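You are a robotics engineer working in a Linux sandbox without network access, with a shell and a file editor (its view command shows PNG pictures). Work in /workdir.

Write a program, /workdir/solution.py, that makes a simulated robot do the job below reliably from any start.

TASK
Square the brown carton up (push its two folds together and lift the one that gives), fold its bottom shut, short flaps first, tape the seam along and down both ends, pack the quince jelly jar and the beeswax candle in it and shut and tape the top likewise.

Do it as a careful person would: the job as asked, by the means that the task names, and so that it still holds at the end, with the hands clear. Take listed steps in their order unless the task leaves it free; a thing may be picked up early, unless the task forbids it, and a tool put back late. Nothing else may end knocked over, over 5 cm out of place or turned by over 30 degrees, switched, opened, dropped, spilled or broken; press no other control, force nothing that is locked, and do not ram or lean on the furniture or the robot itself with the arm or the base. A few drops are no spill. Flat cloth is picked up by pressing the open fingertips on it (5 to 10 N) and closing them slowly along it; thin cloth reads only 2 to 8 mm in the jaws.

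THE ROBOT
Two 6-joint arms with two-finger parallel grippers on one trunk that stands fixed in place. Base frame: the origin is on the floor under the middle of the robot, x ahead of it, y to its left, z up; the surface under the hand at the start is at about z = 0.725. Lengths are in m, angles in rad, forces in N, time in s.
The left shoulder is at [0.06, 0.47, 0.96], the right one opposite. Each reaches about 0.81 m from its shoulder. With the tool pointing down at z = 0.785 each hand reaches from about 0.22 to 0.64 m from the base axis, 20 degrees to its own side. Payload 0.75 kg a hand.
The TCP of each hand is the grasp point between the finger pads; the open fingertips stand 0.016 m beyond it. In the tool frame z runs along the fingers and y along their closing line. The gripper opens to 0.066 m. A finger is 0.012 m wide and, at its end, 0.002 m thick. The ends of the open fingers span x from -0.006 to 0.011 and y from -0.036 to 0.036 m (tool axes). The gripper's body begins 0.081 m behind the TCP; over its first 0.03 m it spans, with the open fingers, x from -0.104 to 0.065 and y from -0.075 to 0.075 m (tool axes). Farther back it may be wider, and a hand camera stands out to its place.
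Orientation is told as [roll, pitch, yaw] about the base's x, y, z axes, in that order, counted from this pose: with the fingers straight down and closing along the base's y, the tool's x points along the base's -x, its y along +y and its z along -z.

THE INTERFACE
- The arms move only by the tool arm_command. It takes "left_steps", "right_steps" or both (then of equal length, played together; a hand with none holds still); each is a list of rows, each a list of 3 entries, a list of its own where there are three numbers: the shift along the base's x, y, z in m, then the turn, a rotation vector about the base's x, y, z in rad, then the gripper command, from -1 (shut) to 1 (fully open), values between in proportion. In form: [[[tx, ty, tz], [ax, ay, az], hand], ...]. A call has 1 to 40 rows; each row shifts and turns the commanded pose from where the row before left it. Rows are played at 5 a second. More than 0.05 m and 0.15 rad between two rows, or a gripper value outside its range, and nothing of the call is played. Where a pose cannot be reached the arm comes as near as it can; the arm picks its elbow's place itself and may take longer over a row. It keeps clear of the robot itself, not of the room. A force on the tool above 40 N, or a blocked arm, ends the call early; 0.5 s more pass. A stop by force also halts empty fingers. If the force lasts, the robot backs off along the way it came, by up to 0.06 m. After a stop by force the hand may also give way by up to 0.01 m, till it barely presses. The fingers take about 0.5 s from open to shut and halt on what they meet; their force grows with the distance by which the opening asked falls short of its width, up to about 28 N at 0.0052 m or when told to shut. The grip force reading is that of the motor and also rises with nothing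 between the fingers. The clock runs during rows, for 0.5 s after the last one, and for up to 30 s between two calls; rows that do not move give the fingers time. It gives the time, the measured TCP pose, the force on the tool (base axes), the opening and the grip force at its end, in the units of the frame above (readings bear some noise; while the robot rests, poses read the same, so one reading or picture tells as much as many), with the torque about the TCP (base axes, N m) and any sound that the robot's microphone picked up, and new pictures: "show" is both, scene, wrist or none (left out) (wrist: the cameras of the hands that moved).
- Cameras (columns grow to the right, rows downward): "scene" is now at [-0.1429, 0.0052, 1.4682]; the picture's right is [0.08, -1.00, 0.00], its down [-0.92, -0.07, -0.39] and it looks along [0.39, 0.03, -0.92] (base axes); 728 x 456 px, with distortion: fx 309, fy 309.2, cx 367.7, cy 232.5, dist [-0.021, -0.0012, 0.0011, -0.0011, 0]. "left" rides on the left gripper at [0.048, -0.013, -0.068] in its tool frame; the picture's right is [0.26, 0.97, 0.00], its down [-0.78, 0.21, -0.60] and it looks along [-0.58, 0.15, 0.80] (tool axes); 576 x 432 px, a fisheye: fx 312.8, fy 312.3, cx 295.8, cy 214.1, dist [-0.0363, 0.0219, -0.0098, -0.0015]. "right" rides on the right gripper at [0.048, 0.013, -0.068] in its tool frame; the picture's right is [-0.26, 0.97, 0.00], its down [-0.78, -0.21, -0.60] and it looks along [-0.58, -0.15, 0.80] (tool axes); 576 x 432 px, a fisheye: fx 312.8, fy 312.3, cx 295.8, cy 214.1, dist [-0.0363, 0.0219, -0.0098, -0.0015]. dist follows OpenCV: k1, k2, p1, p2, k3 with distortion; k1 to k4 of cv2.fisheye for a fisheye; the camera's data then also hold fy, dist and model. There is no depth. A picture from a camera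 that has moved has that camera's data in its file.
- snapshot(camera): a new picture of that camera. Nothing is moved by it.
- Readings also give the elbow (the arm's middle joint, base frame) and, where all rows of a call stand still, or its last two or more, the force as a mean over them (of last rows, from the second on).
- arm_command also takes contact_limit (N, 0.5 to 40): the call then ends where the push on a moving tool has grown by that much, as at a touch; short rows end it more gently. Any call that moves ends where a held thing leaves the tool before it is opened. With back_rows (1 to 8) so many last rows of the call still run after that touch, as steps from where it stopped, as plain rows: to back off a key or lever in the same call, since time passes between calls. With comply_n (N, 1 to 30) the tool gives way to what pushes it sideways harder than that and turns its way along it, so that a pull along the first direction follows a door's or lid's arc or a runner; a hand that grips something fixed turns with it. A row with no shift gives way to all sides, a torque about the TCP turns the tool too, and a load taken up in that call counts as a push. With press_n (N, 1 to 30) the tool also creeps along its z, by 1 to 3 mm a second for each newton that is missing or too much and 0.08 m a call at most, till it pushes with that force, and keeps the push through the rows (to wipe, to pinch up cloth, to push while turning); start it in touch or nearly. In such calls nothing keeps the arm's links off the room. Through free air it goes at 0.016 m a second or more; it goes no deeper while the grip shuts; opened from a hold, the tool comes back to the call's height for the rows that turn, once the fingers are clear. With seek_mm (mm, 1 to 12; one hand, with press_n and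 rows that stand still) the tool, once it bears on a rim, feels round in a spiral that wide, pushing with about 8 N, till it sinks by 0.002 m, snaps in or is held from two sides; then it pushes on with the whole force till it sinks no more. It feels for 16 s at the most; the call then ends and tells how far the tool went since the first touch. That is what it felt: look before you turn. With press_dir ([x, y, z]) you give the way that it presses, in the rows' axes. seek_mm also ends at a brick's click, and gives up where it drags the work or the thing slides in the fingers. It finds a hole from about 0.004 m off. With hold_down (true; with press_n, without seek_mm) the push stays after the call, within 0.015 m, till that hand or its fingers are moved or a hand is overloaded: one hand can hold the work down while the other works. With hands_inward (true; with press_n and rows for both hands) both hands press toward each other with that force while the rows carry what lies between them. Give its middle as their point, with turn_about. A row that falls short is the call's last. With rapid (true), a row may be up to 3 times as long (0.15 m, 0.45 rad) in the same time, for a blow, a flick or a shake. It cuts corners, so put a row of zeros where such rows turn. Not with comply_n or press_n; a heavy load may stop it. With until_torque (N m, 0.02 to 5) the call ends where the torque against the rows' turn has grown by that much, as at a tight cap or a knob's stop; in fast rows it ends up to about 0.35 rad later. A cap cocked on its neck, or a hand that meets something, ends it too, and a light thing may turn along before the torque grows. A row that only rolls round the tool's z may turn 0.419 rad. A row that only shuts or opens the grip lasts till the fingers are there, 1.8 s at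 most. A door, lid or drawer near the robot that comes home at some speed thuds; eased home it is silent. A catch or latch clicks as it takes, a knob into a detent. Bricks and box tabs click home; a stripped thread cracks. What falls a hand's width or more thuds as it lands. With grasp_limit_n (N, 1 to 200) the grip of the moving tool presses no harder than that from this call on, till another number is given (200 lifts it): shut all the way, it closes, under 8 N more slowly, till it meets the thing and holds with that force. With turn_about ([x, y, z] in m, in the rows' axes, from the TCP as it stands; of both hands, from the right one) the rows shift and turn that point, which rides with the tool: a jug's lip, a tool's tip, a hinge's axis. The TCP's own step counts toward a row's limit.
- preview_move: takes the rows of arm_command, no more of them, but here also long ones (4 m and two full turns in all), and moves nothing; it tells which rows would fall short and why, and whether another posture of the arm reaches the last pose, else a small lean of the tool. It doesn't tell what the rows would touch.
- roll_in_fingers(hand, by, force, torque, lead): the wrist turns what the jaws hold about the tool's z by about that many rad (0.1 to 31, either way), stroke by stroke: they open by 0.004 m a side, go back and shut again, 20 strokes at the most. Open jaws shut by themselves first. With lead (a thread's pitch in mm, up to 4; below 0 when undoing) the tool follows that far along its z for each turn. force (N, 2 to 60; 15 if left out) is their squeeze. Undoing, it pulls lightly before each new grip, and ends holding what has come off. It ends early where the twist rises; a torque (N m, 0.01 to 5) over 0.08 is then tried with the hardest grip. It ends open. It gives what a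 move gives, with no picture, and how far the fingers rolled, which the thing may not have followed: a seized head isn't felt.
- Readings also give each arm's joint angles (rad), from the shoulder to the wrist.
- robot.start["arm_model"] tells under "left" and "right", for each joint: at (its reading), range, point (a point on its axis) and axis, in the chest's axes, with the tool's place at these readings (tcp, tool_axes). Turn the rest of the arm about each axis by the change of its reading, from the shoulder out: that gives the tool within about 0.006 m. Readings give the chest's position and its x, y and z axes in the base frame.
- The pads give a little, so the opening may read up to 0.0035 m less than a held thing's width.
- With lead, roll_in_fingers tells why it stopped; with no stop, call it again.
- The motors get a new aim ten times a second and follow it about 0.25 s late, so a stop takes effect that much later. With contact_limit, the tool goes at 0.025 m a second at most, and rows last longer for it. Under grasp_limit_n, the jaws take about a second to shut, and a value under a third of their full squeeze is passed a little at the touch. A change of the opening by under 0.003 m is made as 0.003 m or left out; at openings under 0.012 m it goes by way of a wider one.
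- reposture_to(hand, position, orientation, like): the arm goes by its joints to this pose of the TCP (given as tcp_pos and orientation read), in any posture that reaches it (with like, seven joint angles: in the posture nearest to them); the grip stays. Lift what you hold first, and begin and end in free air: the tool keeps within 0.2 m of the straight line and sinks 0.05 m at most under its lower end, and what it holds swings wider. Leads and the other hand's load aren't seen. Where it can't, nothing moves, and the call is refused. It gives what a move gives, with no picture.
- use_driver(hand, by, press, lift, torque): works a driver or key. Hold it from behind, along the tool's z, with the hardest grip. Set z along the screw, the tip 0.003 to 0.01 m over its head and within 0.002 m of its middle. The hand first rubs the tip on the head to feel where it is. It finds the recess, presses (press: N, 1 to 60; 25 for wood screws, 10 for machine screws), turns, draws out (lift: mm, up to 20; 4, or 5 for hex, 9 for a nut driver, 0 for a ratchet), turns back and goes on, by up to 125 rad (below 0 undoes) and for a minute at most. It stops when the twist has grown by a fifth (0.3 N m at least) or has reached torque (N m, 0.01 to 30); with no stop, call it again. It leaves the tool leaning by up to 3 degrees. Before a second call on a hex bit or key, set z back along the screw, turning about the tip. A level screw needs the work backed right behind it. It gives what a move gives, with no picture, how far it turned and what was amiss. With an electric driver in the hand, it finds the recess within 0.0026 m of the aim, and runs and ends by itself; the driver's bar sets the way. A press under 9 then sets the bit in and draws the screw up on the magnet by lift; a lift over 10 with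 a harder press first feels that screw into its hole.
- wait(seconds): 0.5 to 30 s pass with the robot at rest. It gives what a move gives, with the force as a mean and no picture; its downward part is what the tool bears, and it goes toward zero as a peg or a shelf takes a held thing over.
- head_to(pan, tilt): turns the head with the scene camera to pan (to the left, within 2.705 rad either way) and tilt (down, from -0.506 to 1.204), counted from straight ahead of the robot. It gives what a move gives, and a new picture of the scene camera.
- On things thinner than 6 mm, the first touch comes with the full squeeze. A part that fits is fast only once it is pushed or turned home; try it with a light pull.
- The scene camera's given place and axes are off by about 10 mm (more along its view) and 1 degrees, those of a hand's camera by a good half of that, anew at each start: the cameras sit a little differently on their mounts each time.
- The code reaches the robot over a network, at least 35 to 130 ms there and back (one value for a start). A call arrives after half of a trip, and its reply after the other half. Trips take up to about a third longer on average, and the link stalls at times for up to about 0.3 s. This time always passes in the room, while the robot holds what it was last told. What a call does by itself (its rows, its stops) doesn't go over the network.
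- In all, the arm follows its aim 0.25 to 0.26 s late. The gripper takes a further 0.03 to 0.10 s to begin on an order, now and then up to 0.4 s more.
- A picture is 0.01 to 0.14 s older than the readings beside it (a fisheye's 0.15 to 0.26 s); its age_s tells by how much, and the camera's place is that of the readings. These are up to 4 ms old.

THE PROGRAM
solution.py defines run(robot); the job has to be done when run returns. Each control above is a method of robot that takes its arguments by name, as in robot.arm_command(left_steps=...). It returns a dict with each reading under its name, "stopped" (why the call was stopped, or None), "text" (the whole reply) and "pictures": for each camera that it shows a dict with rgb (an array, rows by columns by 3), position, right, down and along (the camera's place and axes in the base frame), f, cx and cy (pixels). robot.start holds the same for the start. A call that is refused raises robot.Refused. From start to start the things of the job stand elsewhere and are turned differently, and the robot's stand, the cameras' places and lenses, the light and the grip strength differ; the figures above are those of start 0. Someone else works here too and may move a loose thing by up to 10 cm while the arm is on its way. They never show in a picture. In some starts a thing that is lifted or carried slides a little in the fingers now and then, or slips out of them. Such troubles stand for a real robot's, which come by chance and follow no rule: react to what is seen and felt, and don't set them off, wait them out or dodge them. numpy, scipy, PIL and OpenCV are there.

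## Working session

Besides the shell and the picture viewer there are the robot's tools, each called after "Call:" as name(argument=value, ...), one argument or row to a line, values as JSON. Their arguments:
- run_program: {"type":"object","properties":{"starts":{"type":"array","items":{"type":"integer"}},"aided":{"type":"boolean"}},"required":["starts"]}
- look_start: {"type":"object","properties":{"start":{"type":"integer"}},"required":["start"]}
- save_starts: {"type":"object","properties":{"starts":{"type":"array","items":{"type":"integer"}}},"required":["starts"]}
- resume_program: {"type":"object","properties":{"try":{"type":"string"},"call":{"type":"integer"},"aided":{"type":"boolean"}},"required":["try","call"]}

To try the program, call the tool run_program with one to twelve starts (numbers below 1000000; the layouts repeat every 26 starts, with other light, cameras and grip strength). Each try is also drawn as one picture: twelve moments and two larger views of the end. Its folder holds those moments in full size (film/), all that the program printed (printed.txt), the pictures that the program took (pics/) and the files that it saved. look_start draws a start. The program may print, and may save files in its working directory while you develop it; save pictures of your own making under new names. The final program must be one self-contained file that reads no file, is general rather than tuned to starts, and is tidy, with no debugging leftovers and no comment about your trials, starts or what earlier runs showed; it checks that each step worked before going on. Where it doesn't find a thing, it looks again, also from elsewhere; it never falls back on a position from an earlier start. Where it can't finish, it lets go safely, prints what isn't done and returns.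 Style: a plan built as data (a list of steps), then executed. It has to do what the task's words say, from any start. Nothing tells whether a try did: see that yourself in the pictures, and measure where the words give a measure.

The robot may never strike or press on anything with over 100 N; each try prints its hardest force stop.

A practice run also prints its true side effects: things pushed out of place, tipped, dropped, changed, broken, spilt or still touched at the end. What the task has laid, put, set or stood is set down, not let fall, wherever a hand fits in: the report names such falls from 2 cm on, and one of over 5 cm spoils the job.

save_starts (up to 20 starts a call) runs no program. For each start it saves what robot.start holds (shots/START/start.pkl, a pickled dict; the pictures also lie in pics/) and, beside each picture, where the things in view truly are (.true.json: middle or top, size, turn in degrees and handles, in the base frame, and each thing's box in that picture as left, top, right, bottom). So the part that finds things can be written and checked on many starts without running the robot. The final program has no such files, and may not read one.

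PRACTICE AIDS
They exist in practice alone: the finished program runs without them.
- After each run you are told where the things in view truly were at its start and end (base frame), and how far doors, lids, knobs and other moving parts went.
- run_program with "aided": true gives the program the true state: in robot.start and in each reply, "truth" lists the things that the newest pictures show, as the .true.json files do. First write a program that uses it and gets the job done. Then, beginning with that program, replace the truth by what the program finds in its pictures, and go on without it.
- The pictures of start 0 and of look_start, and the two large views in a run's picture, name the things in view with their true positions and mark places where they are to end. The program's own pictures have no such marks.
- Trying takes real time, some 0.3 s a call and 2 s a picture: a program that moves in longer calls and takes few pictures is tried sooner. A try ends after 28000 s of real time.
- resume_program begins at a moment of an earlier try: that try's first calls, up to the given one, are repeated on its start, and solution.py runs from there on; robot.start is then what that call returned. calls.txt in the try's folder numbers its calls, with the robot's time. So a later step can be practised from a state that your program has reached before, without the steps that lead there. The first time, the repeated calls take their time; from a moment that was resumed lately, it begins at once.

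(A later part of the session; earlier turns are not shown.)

```bash
cd /workdir/dev; cat eye3.py eye4.py
```

```text
class Rod:
    """A round rod or, with a higher power, a boxy one, along the last of its axes. colours: of its side and its ends."""

    def __init__(self, centre, size, colours, axes=np.eye(3), power=2):
        self.centre, self.half, self.colours, self.axes, self.power = np.array(centre), np.array(size) / 2, colours, axes, power
        turn = np.linspace(0, 2 * np.pi, int(np.clip(size[0] * 500, 14, 48)), endpoint=False) + .1
        ring = np.c_[np.cos(turn), np.sin(turn), 0 * turn]
        self.ring = ring / np.linalg.norm(ring, power, axis=1, keepdims=True) * self.half @ axes.T
        self.end, self.along = self.half[2] * axes[:, 2], np.linspace(-.9, .9, 2 + int(size[2] / .007))[:, None]

    def holds(self, points):
        q = np.abs((points - self.centre) @ self.axes) / (self.half - .0008)
        return (np.linalg.norm(q[..., :2], self.power, axis=-1) < 1) & (q[..., 2] < 1)

    def edges(self, eye):
        """Points of the rims and of the outline seen from the eye, and their tangents."""
        way = np.cross(self.axes[:, 2], eye - self.centre) @ self.axes * self.half
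        outline = np.sign(way) * np.abs(way) ** (1 / (self.power - 1))
        outline = outline / np.linalg.norm(outline, self.power) * self.half @ self.axes.T
        round_ = np.roll(self.ring, 1, 0) - np.roll(self.ring, -1, 0)
        points = [self.ring + self.end, self.ring - self.end, self.along * self.end + outline, self.along * self.end - outline]
        tangents = np.vstack([round_, round_, np.tile(self.end, (2 * len(self.along), 1))])
        return self.centre + np.vstack(points), tangents / np.linalg.norm(tangents, axis=1, keepdims=True)

    def patches(self):
        sides = [(self.ring[::2, None] + half * self.end).reshape(-1, 3) for half in np.array_split(.8 * self.along, 2)]
        ends = np.vstack([k * self.ring[::2] + end * self.end for k in (.5, .82) for end in (-1, 1)])
        return [(self.centre + points, self.colours[i // 2]) for i, points in enumerate(sides + [ends]) if self.colours[i // 2]]


class Plate:
    """A thin polygon at a height z, its corners going round to the left."""

    def __init__(self, corners, z):
        self.corners = np.c_[corners, np.full(len(corners), z)]
        self.sides = np.roll(self.corners, -1, 0) - self.corners

    def holds(self, points):
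        inward = np.cross(Z, self.sides) / np.linalg.norm(self.sides, axis=1, keepdims=True)
        return (points @ inward.T > (self.corners * inward).sum(1) + .0008).all(-1) & (np.abs(points[..., 2] - self.corners[0, 2]) < .0012)

    def edges(self, eye):
        samples = [(corner + far * unit(side), unit(side)) for corner, side in zip(self.corners, self.sides)
                   for far in np.arange(0, np.linalg.norm(side), .007)]
        return [np.array(column) for column in zip(*samples)]

    def patches(self):
        return []


def unhidden(points, eye, rods):
    rays = (eye - points) / np.linalg.norm(eye - points, axis=1, keepdims=True)
    path = points + np.arange(0, .16, .002)[:, None, None] * rays
    return ~np.any([rod.holds(path).any(0) for rod in rods], 0)


def rods_scorer(scene, rods, pose, row, hiders=(), strict=False):
    """Scores rows of parameters by the edges and colours that are in view at this one. pose gives their origins and axes.
    If strict, no colour may be wanting."""
    origin, axes = (a[0] for a in pose(np.array([row])))

    def in_view(points):
        return unhidden(points, eye, rods) & unhidden(origin + points @ axes.T, scene.place, hiders)
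    eye = (scene.place - origin) @ axes
    points, tangents = (np.vstack(a) for a in zip(*[rod.edges(eye) for rod in rods]))
    points, tangents = (a[in_view(points)] for a in (points, tangents))
    patches = [(spots[seen], colour) for rod in rods for spots, colour in rod.patches() for seen in [in_view(spots)] if seen.sum() > 2]

    def score(rows, level, hidden_worth=.4):
        origin, axes = pose(rows)
        origin, axes = origin[:, None], axes.transpose(0, 2, 1)
        edge, hidden = scene.edginess(origin + points @ axes, tangents @ axes, level)
        hues = np.array([scene.hue(colour, origin + spots @ axes) for spots, colour in patches])
        return ((edge + hidden_worth * hidden).mean(1) + 1.5 * hues.mean(0)) * (ramp(hues.min(0), 0, .6) if strict else 1)
    return score


BOARD_ROD = Rod([(BOARD[0] + BOARD[1]) / 2, 0, BOARD[3] - .005], [BOARD[1] - BOARD[0], 2 * BOARD[2], .01], (None, None), power=40)
GUN_ROLL = np.array([-.1055, .059, -.001])
GUN = [Rod(GUN_ROLL, [.105, .105, .049], ('orange', 'orange')),
       Rod(GUN_ROLL, [.072, .072, .052], (None, 'sage')),
       Rod([0, 0, 0], [.024, .024, .052], (None, 'black')),
       Rod([-.231, .033, 0], [.034, .02, .125], ('green', 'green'), Ry(np.pi / 2), 4)]
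GUN_PLATE = Plate([[-.181, .072], [-.181, .019], [0, -.008], [.007, 0], [-.077, .07]], -.028)
LABEL, WAX = Rod(.027 * Z, [.048, .048, .027], ('pale', None)), Rod(.0275 * Z, [.046, .046, .055], ('orange', 'orange'))
ITEMS = {JAR: {'foot': [LABEL, Rod(.0535 * Z, [.047, .047, .024], ('orange', 'orange')), Rod(.021 * Z, [.047, .047, .042], (None, None))],
               'side': [LABEL, Rod(.061 * Z, [.05, .05, .01], (None, None))] + [Rod(z * Z, [.047, .047, .013], ('red', None)) for z in (.007, .047)]},
         CANDLE: {'foot': [WAX], 'side': [WAX]}}


def on_level(z, tilt=np.eye(3), middle=np.zeros(3)):
    """Makes origins and axes of rows of the middle's x and y, and the yaw."""
    def pose(rows):
        axes = Rot.from_rotvec(rows[:, 2:] * Z).as_matrix() @ tilt
        return np.c_[rows[:, :2], np.full(len(rows), z)] - axes @ middle, axes
    return pose


def circle(radius, count=16):
    return radius * np.array([heading(a) for a in np.arange(count) * 2 * np.pi / count])


def find_gun(scene):
    """The gun, however it lies on the table, and how well it fits. Its handle is looked for at the greenest spots."""
    handle, parts, fits = GUN[-1].centre, GUN + [GUN_PLATE], []
    spots = grid(np.arange(.2, .8, .01), np.arange(-.66, .1, .01), [TABLE + .025])
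    spots = spots[np.argsort(-scene.hue('green', spots[:, None] + circle(.004, 4)))[:130]]
    for lie, (tilt, height) in GUN_LIES.items():
        pose = on_level(TABLE + height + tilt[2] @ (handle - GUN_MASS), tilt, handle)
        for yaws in rad(np.arange(-217, 140, 15)).reshape(4, -1):
            tried = np.array([[x, y, yaw] for x, y, _ in spots for yaw in yaws])
            row = tried[rods_scorer(scene, parts, pose, tried[len(yaws) // 2])(tried, 2).argmax()]
            score = rods_scorer(scene, parts, pose, row)
            row = climb(score, row, [.007, .007, .08], (2, 1, 1, 0, 0, 0, 0), 80)
            origin, axes = (a[0] for a in pose(row[None]))
            fits.append((Spot(origin + axes @ GUN_MASS, wrapped(row[2]), lie), score(row[None], 0, 0)[0]))
    find_gun.all = fits  #D
    return max(fits, key=lambda fit: fit[1])


def find_held_gun(scene, roller, axes, hand, hiders):
    """The gun's roller and axes near the given ones, and how well they fit.
    It lies flat between the pads, but may have swivelled there, and the wrist may have rolled within its play."""
    spread = np.array([.006, .0035, .005, .06, .11, .13])
    pivot, level = axes.T @ (hand.p - roller), rot(np.cross(hand.R[:, 1], axes[:, 1])) @ axes

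    def pose(rows):
        turned = Rot.from_rotvec(rows[:, 3:] @ hand.R.T).as_matrix() @ level
        return hand.p + rows[:, :3] @ hand.R.T - turned @ pivot, turned

    def fit(row, share, levels):
        likeness = rods_scorer(scene, GUN, pose, row, [*hiders, BOARD_ROD])

        def score(rows, level):
            return likeness(rows, level) - .02 * ((rows / spread) ** 2).sum(1)
        row = climb(score, row, share * spread, levels)
        return score(row[None], 0)[0], row
    starts = (0, 0), (-.14, 0), (.14, 0), (0, -.17), (0, .17)
    row = max((fit(np.r_[0, 0, 0, 0, start], .7, (2, 2, 1, 1, 1, 0)) for start in starts), key=lambda fit: fit[0])[1]
    quality, row = fit(row, .3, (1, 0, 0, 0, 0, 0, 0))
    return tuple(a[0] for a in pose(row[None])), quality


def find_item(scene, name, lie='foot', around=(.45, .27), reach=.28):
    """A thing on the tray or on the table, and how well it fits."""
    tilt, height = ITEM_LIES[lie]

    def scorer(row, z):
        return rods_scorer(scene, ITEMS[name][lie], on_level(z + height, tilt), row, strict=True)

    def fit(row):
        z = TRAY if scene.hue('green', np.r_[row[:2], TRAY] + circle(.035)[None])[0] > .25 else TABLE
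        for levels in (1, 1, 0), (0, 0, 0):
            row = climb(scorer(row, z), row, [.004, .004, .15 * (lie == 'side')], levels, 80)
        return Spot(np.r_[row[:2], z + height], row[2], lie), scorer(row, z)(row[None], 0, 0)[0]
    shifts, starts = np.arange(-reach, reach, .006), []
    for yaw in rad(np.arange(0, 360, 30 if lie == 'side' else 360)):
        tried = grid(around[0] + shifts, around[1] + shifts, [yaw])
        starts += peaks(tried, scorer(np.r_[around[:2], yaw], TRAY)(tried, 1), [.02, .02, 1], 4)
    return max(map(fit, starts), key=lambda fit: fit[1])


WORKING_GAZE, OTHER_GAZES = (0., .95), ((.4, 1.15), (-.4, 1.15))
ENOUGH = {'carton': 1.27, 'tape gun': 2., JAR: 2.7, CANDLE: 2.7}


class Eyes:
    def __init__(self, arms):
        self.arms, self.mount = arms, np.zeros(6)

    def gaze(self, pan, tilt):
        return self.arms.note(self.arms.robot.head_to(pan=pan, tilt=tilt))['pictures']['scene']

    def calibrate(self):
        self.mount = camera_mount([self.gaze(*gaze) for gaze in ((.6, 1.2), (-.6, 1.2), (0., 1.2), WORKING_GAZE)])

    def scene(self, camera='scene'):
        picture = self.arms.note(self.arms.robot.snapshot(camera=camera))['pictures'][camera]
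        return Scene(picture, self.mount * (camera == 'scene'))

    def search(self, name, finder):
        """What the finder sees well enough, if need be with the head turned elsewhere."""
        found, quality = finder(self.scene())
        if quality < ENOUGH[name]:
            print('   not seen', name, 'q %.2f' % quality)  #D
            others = [finder(Scene(self.gaze(*gaze), self.mount)) for gaze in OTHER_GAZES]
            found, quality = max(others, key=lambda fit: fit[1])
            self.gaze(*WORKING_GAZE)
        self.report(name, found, quality)  #D
        demand(quality >= ENOUGH[name], f'the {name} is not to be seen')
        return found

    def carton(self, priors):
        return self.search('carton', lambda scene: max((find_carton(scene, prior) for prior in priors), key=lambda fit: fit[1]))

    def carton_stayed(self, carton, within=.009):
        found, quality = find_carton(self.scene(), carton, rigid=True)
        if self.arms.now: self.arms.state()  #D
        print('   stayed? %.0f mm q %.2f' % (found.off(carton) * 1e3, quality))  #D
        return found.off(carton) < within and quality > 1.05

    def gun(self):
        return self.search('tape gun', find_gun)

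    def gun_stayed(self, gun):
        found, quality = find_gun(self.scene())
        print('   gun stayed? %.0f mm q %.2f' % (found.off(gun) * 1e3, quality))  #D
        return found.off(gun) < .008 and quality > ENOUGH['tape gun']

    def held_gun(self, roller, axes, hand, box, on_seam):
        """The gun's roller and axes; the given ones, if too little of it shows. The seam's height tells how far away it is."""
        hider = Rod(box.top - .085 * Z, [LONG + 2 * CARD, WIDE + 2 * CARD, .17], (None, None), Rz(box.yaw), 40)
        scene = self.scene()
        seen, quality = find_held_gun(scene, roller, axes, hand, [hider])
        self.report('held', (seen, (roller, axes)), quality)  #D
        roller, axes = seen if quality > 1.6 else (roller, axes)
        ray = roller - scene.place
        return roller + on_seam * np.clip(box.on_seam(0)[2] - roller[2], -.02, .02) * ray / ray[2], axes

    def item(self, name):
        return self.search(name, lambda scene: find_item(scene, name))

    def item_under_hand(self, name, item):
        found, quality = find_item(self.scene('left'), name, 'foot', item.p, .04)
        print('   under hand q %.2f' % quality, np.round((found.p - item.p) * 1e3))  #D
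        return found.off(item) < .02 and quality > 2.5

    def clutter(self):
        """Points of the table that other things take up, and those of them that tall things do."""
        scene, spots = self.scene(), grid(np.arange(.22, .8, .006), np.arange(-.45, .55, .006), [TABLE])
        specks = spots[:, None] + circle(.003, 4)
        tray = spots[(scene.hue('green', specks + .012 * Z) > .7) & (spots[:, 1] > 0)]
        tall = [spots[scene.hue('white', specks) > .7], X[None]]
        gun, quality = find_gun(scene)
        if quality > ENOUGH['tape gun']:
            tall += [gun.point(point)[None] for rod in GUN for point in rod.edges(Y + Z)[0]]
        for name in ITEMS:
            item, quality = find_item(scene, name)
            if quality > ENOUGH[name]:
                tall.append(item.p + circle(.025))
        return np.vstack(tall + [tray])[:, :2], np.vstack(tall)[:, :2]

    def bare_pieces(self, box):
        """How many pieces of the strip are wanting on the seam and at the top of the near end."""
        scene = self.scene()
        seam = [box.top + (k - 5.5) * CELL * box.u + CARD / 2 * Z for k in range(12)]
        spots = np.array(seam + [box.top - (LONG / 2 + CARD) * box.u - down * Z for down in (.008, .023)])[:, None]
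        on, beside = (scene.project(spots + np.outer([-aside, aside], box.d)) for aside in (.01, .043))
        orange = scene.warm + scene.light / 2200
        print('   tape', pixels(orange, on).mean(1).round(2), pixels(orange, beside).mean(1).round(2))  #D
        return int((pixels(orange, on).mean(1) < np.median(pixels(orange, beside)) + .075).sum())
```

```bash
cd /workdir/dev; cat job5.py job6.py
```

```text
    def clasp(self, spot, pitch, place, tipped):
        """Takes the standing carton by its end walls between the pads of the outer fingers, and sets it down
        at place, tipped away from the robot. spot: how far toward the far wall and the top from its middle.
        The hands make only a share of the tipping, since the carton swings ahead by its own weight."""
        arms, lean, higher = self.arms, rad(22 if tipped else 30), dict.fromkeys(HANDS, 0.)

        def between(box, k, gap, lift=0., force=0., back=0., up=0.):
            now, angle = box.toward(place, k), k * rad(tipped)
            A, ways = Rz(now.yaw + np.pi / 2) @ Ry(angle), {}
            middle = np.array([now.x, now.y, TABLE + HEIGHT[box.stance] * np.cos(angle) + (WIDE + CARD) / 2 * np.sin(angle) + lift])
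            for h in HANDS:
                out, R = -SIDE[h] * Y, Ry(rad(pitch) - .37 * angle) @ leaning(lean, SIDE[h] * Y, Y) @ Rz(SIDE[h] * rad(pitch) / 6)
                point = [spot[0], 0, spot[1] + higher[h]] + (LONG / 2 + gap) * out + .033 * SIDE[h] * R[:, 1] + back * Ry(rad(pitch)) @ Z
                ways[h] = eased(h, tip_at(middle + A @ point + up * (Z - .4 * X), A @ R, -force * A @ out, 1), .59)
            return ways

        def gap_at(k):
            return np.mean([SIDE[h] * (arms.at(h).p - way.p) @ box.toward(place, k).u for h, way in between(box, k, 0).items()])

        def close_in(gap, before=np.inf):
            while before - gap > .002:
                arms.move(between(box, 0, gap - .005, 0, SQUEEZE), step=.005)
                before, gap = gap, gap_at(0)
                if MOCK: return 0  #D
                demand(gap > -.024, 'the end walls were missed')
            arms.show('clamped %.0f' % (gap * 1e3))  #D
            return gap

        def carry(gap, height):
            arms.move(between(box, 0, gap, .6 * height, SQUEEZE), step=.005)
            for shares in np.linspace(.05, 1, 12).reshape(3, 4):
                arms.move(in_turn([between(box, k, gap, height, SQUEEZE) for k in shares]), step=.01, turn=.06)
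                if MOCK: continue  #D
                gap += np.clip(gap_at(shares[-1]) - gap, -.006, .006)
            for lift in np.arange(height - .005, -.004, -.005):
                if sum(arms.last[h + '_ft_force'][2] for h in HANDS) < 10:
                    arms.move(between(box, 1, gap, lift, SQUEEZE), step=.006)
                    print('set', round(lift * 1e3), [arms.last[h + '_ft_force'][2] for h in HANDS])  #D
        box = self.hover(lambda box: between(box, 0, .07, back=.03, up=.05))
        room = .028 + .03 * abs(np.sin(rad(pitch)))
        arms.place(between(box, 0, room, back=.035), .004)
        arms.move(between(box, 0, room), step=.012)
        for h in HANDS:
            held_up = arms.at(h).p[2] - arms.goal[h].p[2]
            if held_up > .002 and arms.last[h + '_ft_force'][2] > 7:
                higher[h] = held_up + .004
        arms.show('lowered'); print(higher)  #D
        arms.place(between(box, 0, room), .003)
        self.carton, self.perhaps = place, [box]
        try:
            carry(close_in(room), .032 if box.stance == 'inverted' else .008)
        finally:
            apart = unit(arms.at('right').p - arms.at('left').p)
            arms.move({h: [arms.at(h).moved(SIDE[h] * out * apart + up * (Z - .4 * X)) for out, up in ((0, 0), (.018, 0), (.03, .05))]
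                       for h in HANDS}, step=.01)
        demand(self.look().stance == place.stance, 'the carton slipped between the hands')

    def reposition(self, pitch, tolerances, **place):
        """Brings the standing carton to a place, unless it is near enough; with each try, less near will do."""
        for tolerance in tolerances:
            if self.carton.off(self.carton.but(**place)) > tolerance:
                self.clasp((0, WALL / 2 - .018), pitch, self.carton.but(**place), 0)

    def align(self):
        self.reposition(0, (.03, .04), **TAPING[self.carton.stance])

    def straighten(self):
        if self.carton.stance == 'inverted':
            place = dict(x=.45, y=0., yaw=-np.pi / 2)
            self.reposition(-15, (.015, .03), **place)
            demand(self.carton.off(self.carton.but(**place)) < .05, 'the carton was not set straight')

    def lay_down(self):
        """Tips the inverted carton, so that it lies with its open end toward the robot."""
        if self.carton.stance == 'inverted':
            self.clasp((.022 - WIDE / 2, -.015), -63, Carton('lying', .455, 0., -np.pi / 2, taped=True), 90)

    def pack(self, name, side):
        """Sets a thing on the carton's floor, on its far (1) or near (-1) side. The hand's camera faces the free side."""
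        arms = self.arms

        def over(foot, up=0., grip=None):
            across = side * np.cross(Z, self.carton.u)
            return {'left': Way(foot + (ITEM_HEIGHT[name] - .002 + up) * Z, leaning(rad(8), across, np.cross(Z, across)), grip=grip)}

        def find():
            self.rest()
            return self.eyes.item(name)

        def beneath(item):
            arms.place(over(item.p, .045), .003)
            return self.eyes.item_under_hand(name, item)
        foot = self.approach(find(), lambda item: over(item.p, .09, 1), beneath, find).p
        arms.place(over(foot, .035))
        arms.place(over(foot), step=.012)
        arms.set_grip({'left': -1}, 7, grasp_limit_n=14)
        arms.show('grip', 'left')  #D
        demand(.04 < arms.opening('left') < .056, f'the {name} was missed')
        self.way_back = [over(foot, .19), over(foot)]
        arms.move(in_turn([over(foot, .02), over(foot, .19)]), step=.02)
        box = self.carton = self.eyes.carton([self.carton])
        floor = np.r_[(box.c + side * .029 * np.cross(Z, box.u))[:2], TABLE + .005]
        arms.place(over(floor, .19), step=.025)
        arms.show('above', 'left'); arms.snap('left')  #D
        arms.place(over(floor, .03), step=.015)
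        arms.touch(['left'], over(floor)['left'].tip[2])
        arms.show('down', 'left')  #D
        demand(arms.opening('left') > .04, f'the {name} has left the hand')
        arms.set_grip({'left': 1}, 4, grasp_limit_n=200)
        self.way_back = []
        arms.move(over(floor, .15), step=.02)
        self.eyes.item_under_hand(name, Spot(floor)); arms.snap()  #D
        self.rest()

    def set_down(self):
        arms = self.arms
        if self.in_hand is not None and arms.holds('right'):
            self.withdraw_gun()
            self.lay_gun()
        elif self.way_back and arms.holds('left'):
            arms.shift('left', (self.way_back[0]['left'].p - arms.goal['left'].p) * Z, step=.02)
            arms.place(in_turn(self.way_back), .003, step=.02)
            self.way_back = []

    def let_go(self):
        """Sets down what the hands hold, opens them and takes them away."""
        arms = self.arms
        arms.wait(.5)
        for _ in range(2):
            with suppress(Trouble):
                self.set_down()
        self.in_hand, self.way_back, arms.load['right'] = None, [], None
        laden = list(filter(arms.holds, HANDS))
        if laden:
            with suppress(Trouble):
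                drop = min(arms.at(h).tip[2] for h in laden) - TABLE
                arms.move({h: eased(h, arms.goal[h].moved(-drop * Z)) for h in laden}, step=.005, contact_limit=6)
            arms.set_grip(dict.fromkeys(laden, 1), grasp_limit_n=200)
        self.rest()

    def recover(self):
        self.let_go()
        if self.carton.stance != 'lying' and not self.carton.taped:
            self.perhaps += [self.carton.but(flaps=flaps) for flaps in (OPEN, SHORT_FOLDED, CREASED, SHUT)]
        self.look()


# back: how many steps before it the work is taken up again, if the step fails.
Step = namedtuple('Step', 'what action arguments back', defaults=((), 0))
ATTEMPTS = 5


def shutting(end):
    return [Step(f'fold the short {end} flaps', Job.fold_short),
            Step('keep the carton in reach', Job.align),
            Step(f'fold the long {end} flaps', Job.fold_long, back=1),
            Step('have the tape gun ready', Job.restore_gun),
            Step('keep the carton in reach', Job.align),
            Step(f'hold the {end} shut', Job.hold_shut, back=1),
            Step('take the tape gun', Job.take_gun, back=3),
            Step(f'tape the far end of the {end}', Job.tape_far_end, back=4),
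            Step(f'tape the seam of the {end}', Job.tape_seam, back=5),
            Step(f'tape the near end of the {end}', Job.tape_near_end, back=6),
            Step('put the tape gun back', Job.return_gun),
            Step(f'check the tape of the {end}', Job.check_tape, back=8)]


PLAN = [Step('find the carton', Job.begin),
        *(Step(f'gauge the {h} hand', Job.gauge, (h,)) for h in HANDS),
        Step('square the carton up', Job.square),
        Step('stand it bottom up', Job.stand, ('inverted',), back=1),
        *shutting('bottom'),
        Step('set the carton straight', Job.straighten),
        Step('lay it on its side', Job.lay_down, back=1),
        Step('stand it on its bottom', Job.stand, ('upright',)),
        Step(f'pack the {JAR}', Job.pack, (JAR, 1)),
        Step(f'pack the {CANDLE}', Job.pack, (CANDLE, -1)),
        *shutting('top')]


def run(robot):
    job, setbacks, index = Job(robot), Counter(), 0
    index = restore(job, setbacks)  #D
    while index < len(PLAN) and max(setbacks.values(), default=0) < ATTEMPTS:
        step = PLAN[index]
        if mark(job, index, setbacks): return  #D
        try:
            step.action(job, *step.arguments)
            index += 1
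        except (Trouble, robot.Refused) as trouble:
            print(f'Setback ({step.what}): {trouble}')
            if setback(job, trouble, setbacks): return  #D
            setbacks[index] += 1
            index -= step.back * (setbacks[index] < ATTEMPTS)
            with suppress(Trouble, robot.Refused):
                job.recover()
    mark(job, index, setbacks)  #D
    for doubt in job.doubts:
        print(f'Not sure: {doubt}')
    print('Not done: ' + '; '.join(step.what for step in PLAN[index:]) if PLAN[index:] else 'Done.')
```

```bash
cd /workdir/dev; cat head.py kin.py arms.py model.py
```

```text
"""Squares a flat carton up, folds and tapes its bottom, packs a jar and a candle in it, and shuts and tapes its top.

The things are found by fitting models of their edges and colours to the pictures. The work itself is the list PLAN.
"""
from collections import Counter, namedtuple
from contextlib import suppress

import cv2
import numpy as np
from scipy.optimize import least_squares
from scipy.spatial import cKDTree
from scipy.spatial.transform import Rotation as Rot

X, Y, Z = np.eye(3)
DOWNWARD = np.diag([-1., 1., -1.])
rad = np.radians


def rot(v):
    return Rot.from_rotvec(v).as_matrix()


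def rvec(R):
    return Rot.from_matrix(R).as_rotvec()


def Ry(angle):
    c, s = np.cos(angle), np.sin(angle)
    return np.array([[c, 0, s], [0, 1, 0], [-s, 0, c]])


def Rz(angle):
    c, s = np.cos(angle), np.sin(angle)
    return np.array([[c, -s, 0], [s, c, 0], [0, 0, 1]])


def unit(v):
    return np.asarray(v, float) / np.linalg.norm(v)


def clipped(v, limit):
    return v * min(1., limit / max(np.linalg.norm(v), 1e-9))


def frame(z, y):
    z = unit(z)
    y = unit(y - z * (y @ z))
    return np.column_stack([np.cross(y, z), y, z])


HANDS, SIDE = ('left', 'right'), {'left': -1, 'right': 1}
SHOULDER = {h: np.array([.06, -SIDE[h] * .47, .96]) for h in HANDS}
UPPER_ARM, FOREARM, HAND = np.array([.06, 0, .3]), .3, .2
RANGE = np.array([[-3.054, 3.054], [-1.815, 1.2217], [.035, 3.1067], [-3.054, 3.054], [-1.8326, 2.199], [-3.054, 3.054]])
STIFFNESS = np.array([70., 250, 250, 80, 120, 15])
DRAG, FRICTION = np.array([[.001, .012, .008, .003, .004, .005], [.5, .7, .9, .15, .7, .04]])
ASKEW = np.array([-.33, -.04, 0, 1, 0, 0])  # how the joints are off their readings, for each radian that the forearm is
MOST_LAG = .105  # of the first joint behind its aim; with more, the arm counts as blocked


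def links(hand, q):
    """The tool's place and axes, and the Jacobian."""
    side, shoulder = SIDE[hand], SHOULDER[hand]
    A = Rz(side * q[0])
    B = A @ Ry(q[1])
    C = B @ Ry(q[2])
    D = C @ Rz(side * q[3])
    R = D @ Ry(q[4]) @ Rz(side * q[5])
    elbow = shoulder + B @ UPPER_ARM
    wrist = elbow + FOREARM * C[:, 2]
    p = wrist + HAND * R[:, 2]
    axes = np.array([side * Z, A[:, 1], A[:, 1], side * C[:, 2], D[:, 1], side * R[:, 2]])
    return p, R, np.c_[np.cross(axes, p - np.array([shoulder, shoulder, elbow, elbow, wrist, wrist])), axes].T


def strayed(hand, q, askew):
    """The tool's shift and turn, when the joints are that much askew."""
    (p, R, _), (true_p, true_R, _) = links(hand, q), links(hand, q + askew * ASKEW)
    return np.r_[true_p - p, rvec(true_R @ R.T)]


def postures(hand, p, R):
    """The joint angles that reach a pose with the elbow up, for either bend of the wrist."""
    side, wrist, upper = SIDE[hand], p - HAND * R[:, 2] - SHOULDER[hand], np.linalg.norm(UPPER_ARM)
    cosine = (wrist @ wrist - upper ** 2 - FOREARM ** 2) / (2 * upper * FOREARM)
    if abs(cosine) > 1:
        return []
    bearing, bend, crook = np.arctan2(wrist[1], wrist[0]), np.arccos(cosine), np.arctan2(UPPER_ARM[0], UPPER_ARM[2])
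    lean = np.arctan2(np.hypot(*wrist[:2]), wrist[2]) - np.arctan2(FOREARM * np.sin(bend), upper + FOREARM * cosine)
    M = (Rz(bearing) @ Ry(lean + bend)).T @ R
    return [np.array([side * bearing, lean - crook, bend + crook, side * np.arctan2(s * M[1, 2], s * M[0, 2]),
                      s * np.arccos(np.clip(M[2, 2], -1, 1)), side * np.arctan2(s * M[2, 1], -s * M[2, 0])]) for s in (1, -1)]


class Trouble(Exception):
    """A step did not work."""


def demand(condition, otherwise):
    if not condition:
        raise Trouble(otherwise)


class Way:
    """A pose of a hand, with the wrench that it is to exert there and its grip command."""

    def __init__(self, p, R, force=(0, 0, 0), grip=None, torque=(0, 0, 0)):
        self.p, self.R, self.grip = np.array(p, float), R, grip
        self.wrench = np.r_[force, torque].astype(float)

    def moved(self, shift=0., force=(0, 0, 0), grip=None):
        return Way(self.p + shift, self.R, force, grip)

    def plus(self, twist):
        return Way(self.p + twist[:3], rot(twist[3:]) @ self.R)

    def toward(self, other, k):
        mix = self.wrench + k * (other.wrench - self.wrench)
        R = rot(k * rvec(other.R @ self.R.T)) @ self.R
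        return Way(self.p + k * (other.p - self.p), R, mix[:3], other.grip, mix[3:])

    @property
    def tip(self):
        return self.p + .016 * self.R[:, 2]


def tip_at(point, R, force=(0, 0, 0), grip=None):
    return Way(point - .016 * R[:, 2], R, force, grip)


def eased(hand, way, reach=.58):
    """The same place, with the tool leaning toward its shoulder as far as the reach demands."""
    R = way.R
    for _ in range(90):
        wrist = way.tip - .216 * R[:, 2] - SHOULDER[hand]
        if np.linalg.norm(wrist) <= reach:
            break
        R = rot(.015 * unit(np.cross(R[:, 2], wrist))) @ R
    return Way(way.tip - .016 * R[:, 2], R, way.wrench[:3], way.grip, way.wrench[3:])


def allowed_postures(hand, way):
    allowed = [q for q in postures(hand, way.p, way.R) if np.all((RANGE[:, 0] < q) & (q < RANGE[:, 1]))]
    demand(allowed, f'the {hand} hand cannot reach {np.round(way.p, 3)}')
    return allowed


def next_posture(hand, way, before):
    q = min(allowed_postures(hand, way), key=lambda q: np.abs(q - before).sum())
    demand(np.abs(q - before).max() < .8, f'the {hand} wrist would have to flip')
    return q


class Arms:
    """Moves the hands along poses, leading the soft joints by their friction and their load."""

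    def __init__(self, robot):
        self.robot, self.last, self.sounds = robot, robot.start, []
        self.order, self.goal, self.q, self.lead, self.trim = {}, {}, {}, {}, {}
        self.grip, self.load, self.askew = dict.fromkeys(HANDS, 1.), dict.fromkeys(HANDS), dict.fromkeys(HANDS, 0.)
        for h in HANDS:
            self.resync(h)

    def note(self, reply):
        if 'left_tcp_pos' in reply:
            self.last = reply
        self.sounds += str(reply.get('heard') or '').replace(',', ' ').split()
        return reply

    def joints(self, h):
        return np.delete(self.last[h + '_joint angles'], 2)

    def read(self, h):
        return Way(self.last[h + '_tcp_pos'], Rot.from_euler('xyz', self.last[h + '_orientation']).as_matrix() @ DOWNWARD)

    def at(self, h):
        return self.read(h).plus(strayed(h, self.joints(h), self.askew[h]))

    def opening(self, h):
        return self.last[h + '_opening']

    def holds(self, h):
        return self.grip[h] < 0 and self.opening(h) > .0015

    def push(self, h, point, way):
        """The force that a point of the hand's load exerts along a way, told by the joints with the least friction."""
        at, (weight, centre) = self.at(h), self.load[h]
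        joints = links(h, self.joints(h))[2].T / FRICTION[:, None]
        lever = joints @ np.r_[way, np.cross(point - at.p, way)]
        felt = np.r_[self.last[h + '_ft_force'], self.last[h + '_ft_torque']] + weight * np.r_[Z, np.cross(at.R @ centre, Z)]
        return -lever @ joints @ felt / (lever @ lever)

    def resync(self, h):
        """Starts afresh from where the hand stands."""
        self.order[h], self.goal[h] = self.read(h), self.at(h)
        self.q[h], self.lead[h], self.trim[h] = self.joints(h) + self.askew[h] * ASKEW, np.zeros(6), np.zeros(6)

    def absorb_trim(self, h):
        """Keeps a share of the last trim for good: it tells of an offset of the commanded pose."""
        self.order[h], self.trim[h] = self.order[h].plus(-.6 * self.trim[h]), np.zeros(6)

    def row(self, h, way):
        q = next_posture(h, way, self.q[h])
        self.lead[h] = np.clip(self.lead[h] + 8 * (q - self.q[h]), -DRAG, DRAG)
        wrench = way.wrench.copy()
        if self.load[h] is not None:
            weight, centre = self.load[h]
            wrench += weight * np.r_[Z, np.cross(way.R @ centre, Z)]
        J = links(h, q)[2]
        give = J.T @ wrench / STIFFNESS
        give *= min(1., MOST_LAG / max(abs(give[0]), 1e-9))
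        aim = way.plus(strayed(h, q, -self.askew[h])).plus(self.trim[h] + links(h, q - self.askew[h] * ASKEW)[2] @ (self.lead[h] + give))
        shift, turn = clipped(aim.p - self.order[h].p, .0495), clipped(rvec(aim.R @ self.order[h].R.T), .149)
        self.order[h] = self.order[h].plus(np.r_[shift, turn])
        self.goal[h], self.q[h] = way, q
        if way.grip is not None:
            self.grip[h] = float(way.grip)
        return [shift.tolist(), turn.tolist(), self.grip[h]]

    def move(self, ways, step=.03, turn=.11, keep_trim=False, **options):
        """ways: for each hand a Way or a list of them. Tells whether a contact_limit ended it."""
        ways = {h: [self.goal[h]] + (w if isinstance(w, list) else [w]) for h, w in ways.items()}
        fine = {h: [] for h in ways}
        for legs in zip(*[zip(w, w[1:]) for w in ways.values()]):
            n = max(max(np.linalg.norm(b.p - a.p) / step, np.linalg.norm(rvec(b.R @ a.R.T)) / turn,
                        np.linalg.norm(b.wrench[:3] - a.wrench[:3]) / (400 * step)) for a, b in legs)
            n = max(1, int(np.ceil(n - 1e-6)))
            for h, (a, b) in zip(ways, legs):
                fine[h] += [eased(h, a.toward(b, k / n), .59) for k in range(1, n + 1)]
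        for h in ways:
            q = self.q[h]
            for way in fine[h]:
                q = next_posture(h, way, q)
            if not keep_trim:
                self.absorb_trim(h)
        count = len(fine[h])
        for i in range(0, count, 40):
            rows = {h + '_steps': [self.row(h, way) for way in fine[h][i:i + 40]] for h in ways}
            reply = self.note(self.robot.arm_command(**rows, **options))
            why = reply['stopped'] or ('out of reach' if 'out of reach' in reply['text'] else None)
            if why:
                for h in ways:
                    self.resync(h)
                demand('contact_limit' in options and 'left the tool' not in why, why)
                return True
        return False

    def settle(self, hands, within=.002, tries=3):
        """Trims the command till the hands, in free air, stand at their goals."""
        for _ in range(tries):
            off = [h for h in hands if np.linalg.norm(self.at(h).p - self.goal[h].p) > within]
            if not off:
                return
            for h in off:
                at, goal, J = self.at(h), self.goal[h], links(h, self.q[h])[2]
                miss = np.r_[clipped(goal.p - at.p, .015), clipped(rvec(goal.R @ at.R.T), .06)]
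                turn = np.linalg.solve(J.T @ J + 1e-4 * np.eye(6), J.T @ miss)
                back = (turn * self.lead[h] < 0) & (np.abs(turn) > .002)
                self.lead[h] = np.where(back, .3 * self.lead[h], self.lead[h])
                self.trim[h] = self.trim[h] + .9 * miss
            self.move({h: self.goal[h] for h in off}, keep_trim=True)

    def place(self, ways, within=.002, **options):
        self.move(ways, **options)
        self.settle(ways, within)

    def travel(self, ways, **options):
        """Goes by the joints, so that the wrists turn the way that they can."""
        ways = {h: eased(h, way, .59) for h, way in ways.items()}
        ends = {h: allowed_postures(h, way)[0] for h, way in ways.items()}
        n = 1 + int(max(np.abs(q - self.q[h]).max() for h, q in ends.items()) / .25)
        legs = {h: [Way(*links(h, self.q[h] + (q - self.q[h]) * k / n)[:2], grip=ways[h].grip) for k in range(1, n)] + [ways[h]]
                for h, q in ends.items()}
        self.move(legs, **options)

    def shift(self, h, shift, **options):
        return self.move({h: self.goal[h].moved(shift)}, **options)

    def touch(self, hands, level):
        """Lowers the hands till they meet something, which is expected with the fingertips at that level.
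        A stop far above it may be the joints' friction, and is tried again harder. Tells the level met."""
        for limit in (4, 7, 10):
            drop = self.goal[hands[0]].tip[2] - level + .022
            demand(self.move({h: self.goal[h].moved(-drop * Z) for h in hands}, step=.004, contact_limit=limit), 'nothing was felt beneath the hand')
            met = self.at(hands[0]).tip[2]
            if met < level + .011:
                break
        demand(met < level + .03, 'something is in the way of the hand')
        return met

    def gauge(self, h, ways, level):
        """Touches one level with the hand leaning two ways, and corrects askew till the touches agree."""
        def feel(way):
            self.move({h: [way.moved(.02 * Z), way]})
            met = self.touch([h], level)
            rise = (self.at(h).plus(strayed(h, self.q[h], .01)).tip[2] - met) / .01
            print('felt %.1f' % ((met - level) * 1e3))  #D
            self.move({h: way.moved(.02 * Z)})
            return np.array([met, rise])
        for _ in range(4):
            step, slope = feel(ways[0]) - feel(ways[1])
            self.askew[h] = np.clip(self.askew[h] - step / slope, -.16, .16)
            print('askew', h, np.degrees(self.askew[h]).round(1))  #D
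            if abs(step) < .003:
                return
        raise Trouble(f'the touches of the {h} hand do not agree')

    def set_grip(self, grips, rows=4, **options):
        self.grip.update(grips)
        steps = {h + '_steps': [[[0, 0, 0], [0, 0, 0], float(g)]] * rows for h, g in grips.items()}
        if self.note(self.robot.arm_command(**steps, **options))['stopped']:
            for h in grips:
                self.resync(h)

    def wait(self, seconds):
        self.note(self.robot.wait(seconds=seconds))


TABLE, TRAY = .725, .73
LONG, WIDE, WALL, FLAP, CARD = .2, .129, .101, .066, .0035
ROLLER, CELL = .012, LONG / 12
OPEN, SHORT_FOLDED, CREASED, SHUT = rad([[0, 0, 0, 0], [106, 106, 0, 0], [103, 103, 53, 53], [103, 103, 90, 90]])
HEIGHT = {'inverted': FLAP + WALL / 2, 'upright': .002 + WALL / 2}
JAR, CANDLE = 'quince jelly jar', 'beeswax candle'
ITEM_HEIGHT = {JAR: .066, CANDLE: .061}
# The gun's frame: the origin in its roller, x away from its handle, z up when it lies.
GUN_GRIP, GUN_END, GUN_NOSE, GUN_MASS = np.array([[-.2, .034, -.007], [-.263, .034, -.005], [.01, .034, -.029], [-.125, .045, 0]])
# What a thing can lie on, with its axes at no yaw and the height of its Spot.
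GUN_LIES = {'plate': (np.eye(3), .029), 'back': (Ry(rad(182)), .028),
            'roll': (Ry(rad(-21)) @ rot(-np.pi / 2 * X), .059), 'roller': (Ry(rad(-7)) @ rot(np.pi / 2 * X), .042)}
ITEM_LIES = {'foot': (np.eye(3), 0.), 'side': (Ry(np.pi / 2), .024)}


def heading(yaw):
    return np.array([np.cos(yaw), np.sin(yaw), 0.])


def wrapped(angle):
    return (angle + np.pi) % (2 * np.pi) - np.pi


class Carton:
    """The carton lying, inverted or upright: its middle c, the way u of its long walls, d of its short walls
    and t of the end that is worked on. flaps: how far that end's left, right, near and far flaps are folded.
    taped: that end is or, if it lies, its far end."""

    def __init__(self, stance, x, y, yaw, angle=np.pi / 2, flaps=OPEN, taped=False):
        self.stance, self.x, self.y, self.yaw, self.angle = stance, x, y, yaw, angle
        self.flaps, self.taped = flaps, taped
        self.u = heading(yaw)
        if stance == 'lying':
            self.d, self.t = np.cos(angle) * self.u + np.sin(angle) * Z, np.cross(self.u, Z)
            self.c = np.array([x, y, TABLE + CARD / 2 + WIDE / 2 * np.sin(angle)])
        else:
            self.d, self.t = heading(yaw + angle), Z
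            self.c = np.array([x, y, TABLE + HEIGHT[stance]])
        self.top, self.row = self.c + WALL / 2 * self.t, np.r_[x, y, yaw, angle, self.flaps[1:]]

    def but(self, **changes):
        names = 'stance', 'x', 'y', 'yaw', 'angle', 'flaps', 'taped'
        return Carton(**{**{name: getattr(self, name) for name in names}, **changes})

    def toward(self, other, k):
        return self.but(**{n: getattr(self, n) + k * (getattr(other, n) - getattr(self, n)) for n in ('x', 'y', 'yaw', 'angle')})

    def off(self, other):
        return np.linalg.norm(self.c - other.c) + .1 * abs(self.yaw - other.yaw)

    def fold(self, hand):
        return self.c + SIDE[hand] * (LONG / 2 * self.u + WIDE / 2 * self.d)

    def on_seam(self, ahead, up=0.):
        """Where the roller's middle is when it rolls on the seam, so far toward the near end."""
        return self.top - ahead * self.u + (CARD / 2 + ROLLER + up) * Z

    def on_end(self, side, down):
        return self.top + side * (LONG / 2 + CARD + ROLLER) * self.u - down * Z


class Spot:
    """Where a thing is: the foot of the jar or the candle or the middle of the gun, its yaw, and what it lies on."""

    def __init__(self, p, yaw=0., lie='plate'):
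        self.p, self.yaw, self.lie, self.axes = p, yaw, lie, Rz(yaw) @ {**GUN_LIES, **ITEM_LIES}[lie][0]

    def off(self, other):
        return max(np.linalg.norm(self.p - other.p), .08 * np.linalg.norm(rvec(self.axes.T @ other.axes)))

    def toward(self, other, k):
        return Spot(self.p + k * (other.p - self.p), self.yaw + k * (other.yaw - self.yaw), self.lie)

    def point(self, of_gun):
        return self.p + self.axes @ (of_gun - GUN_MASS)

    def turned(self, yaw, about):
        return Spot(self.point(about) - Rz(yaw) @ (about - GUN_MASS), yaw)
```

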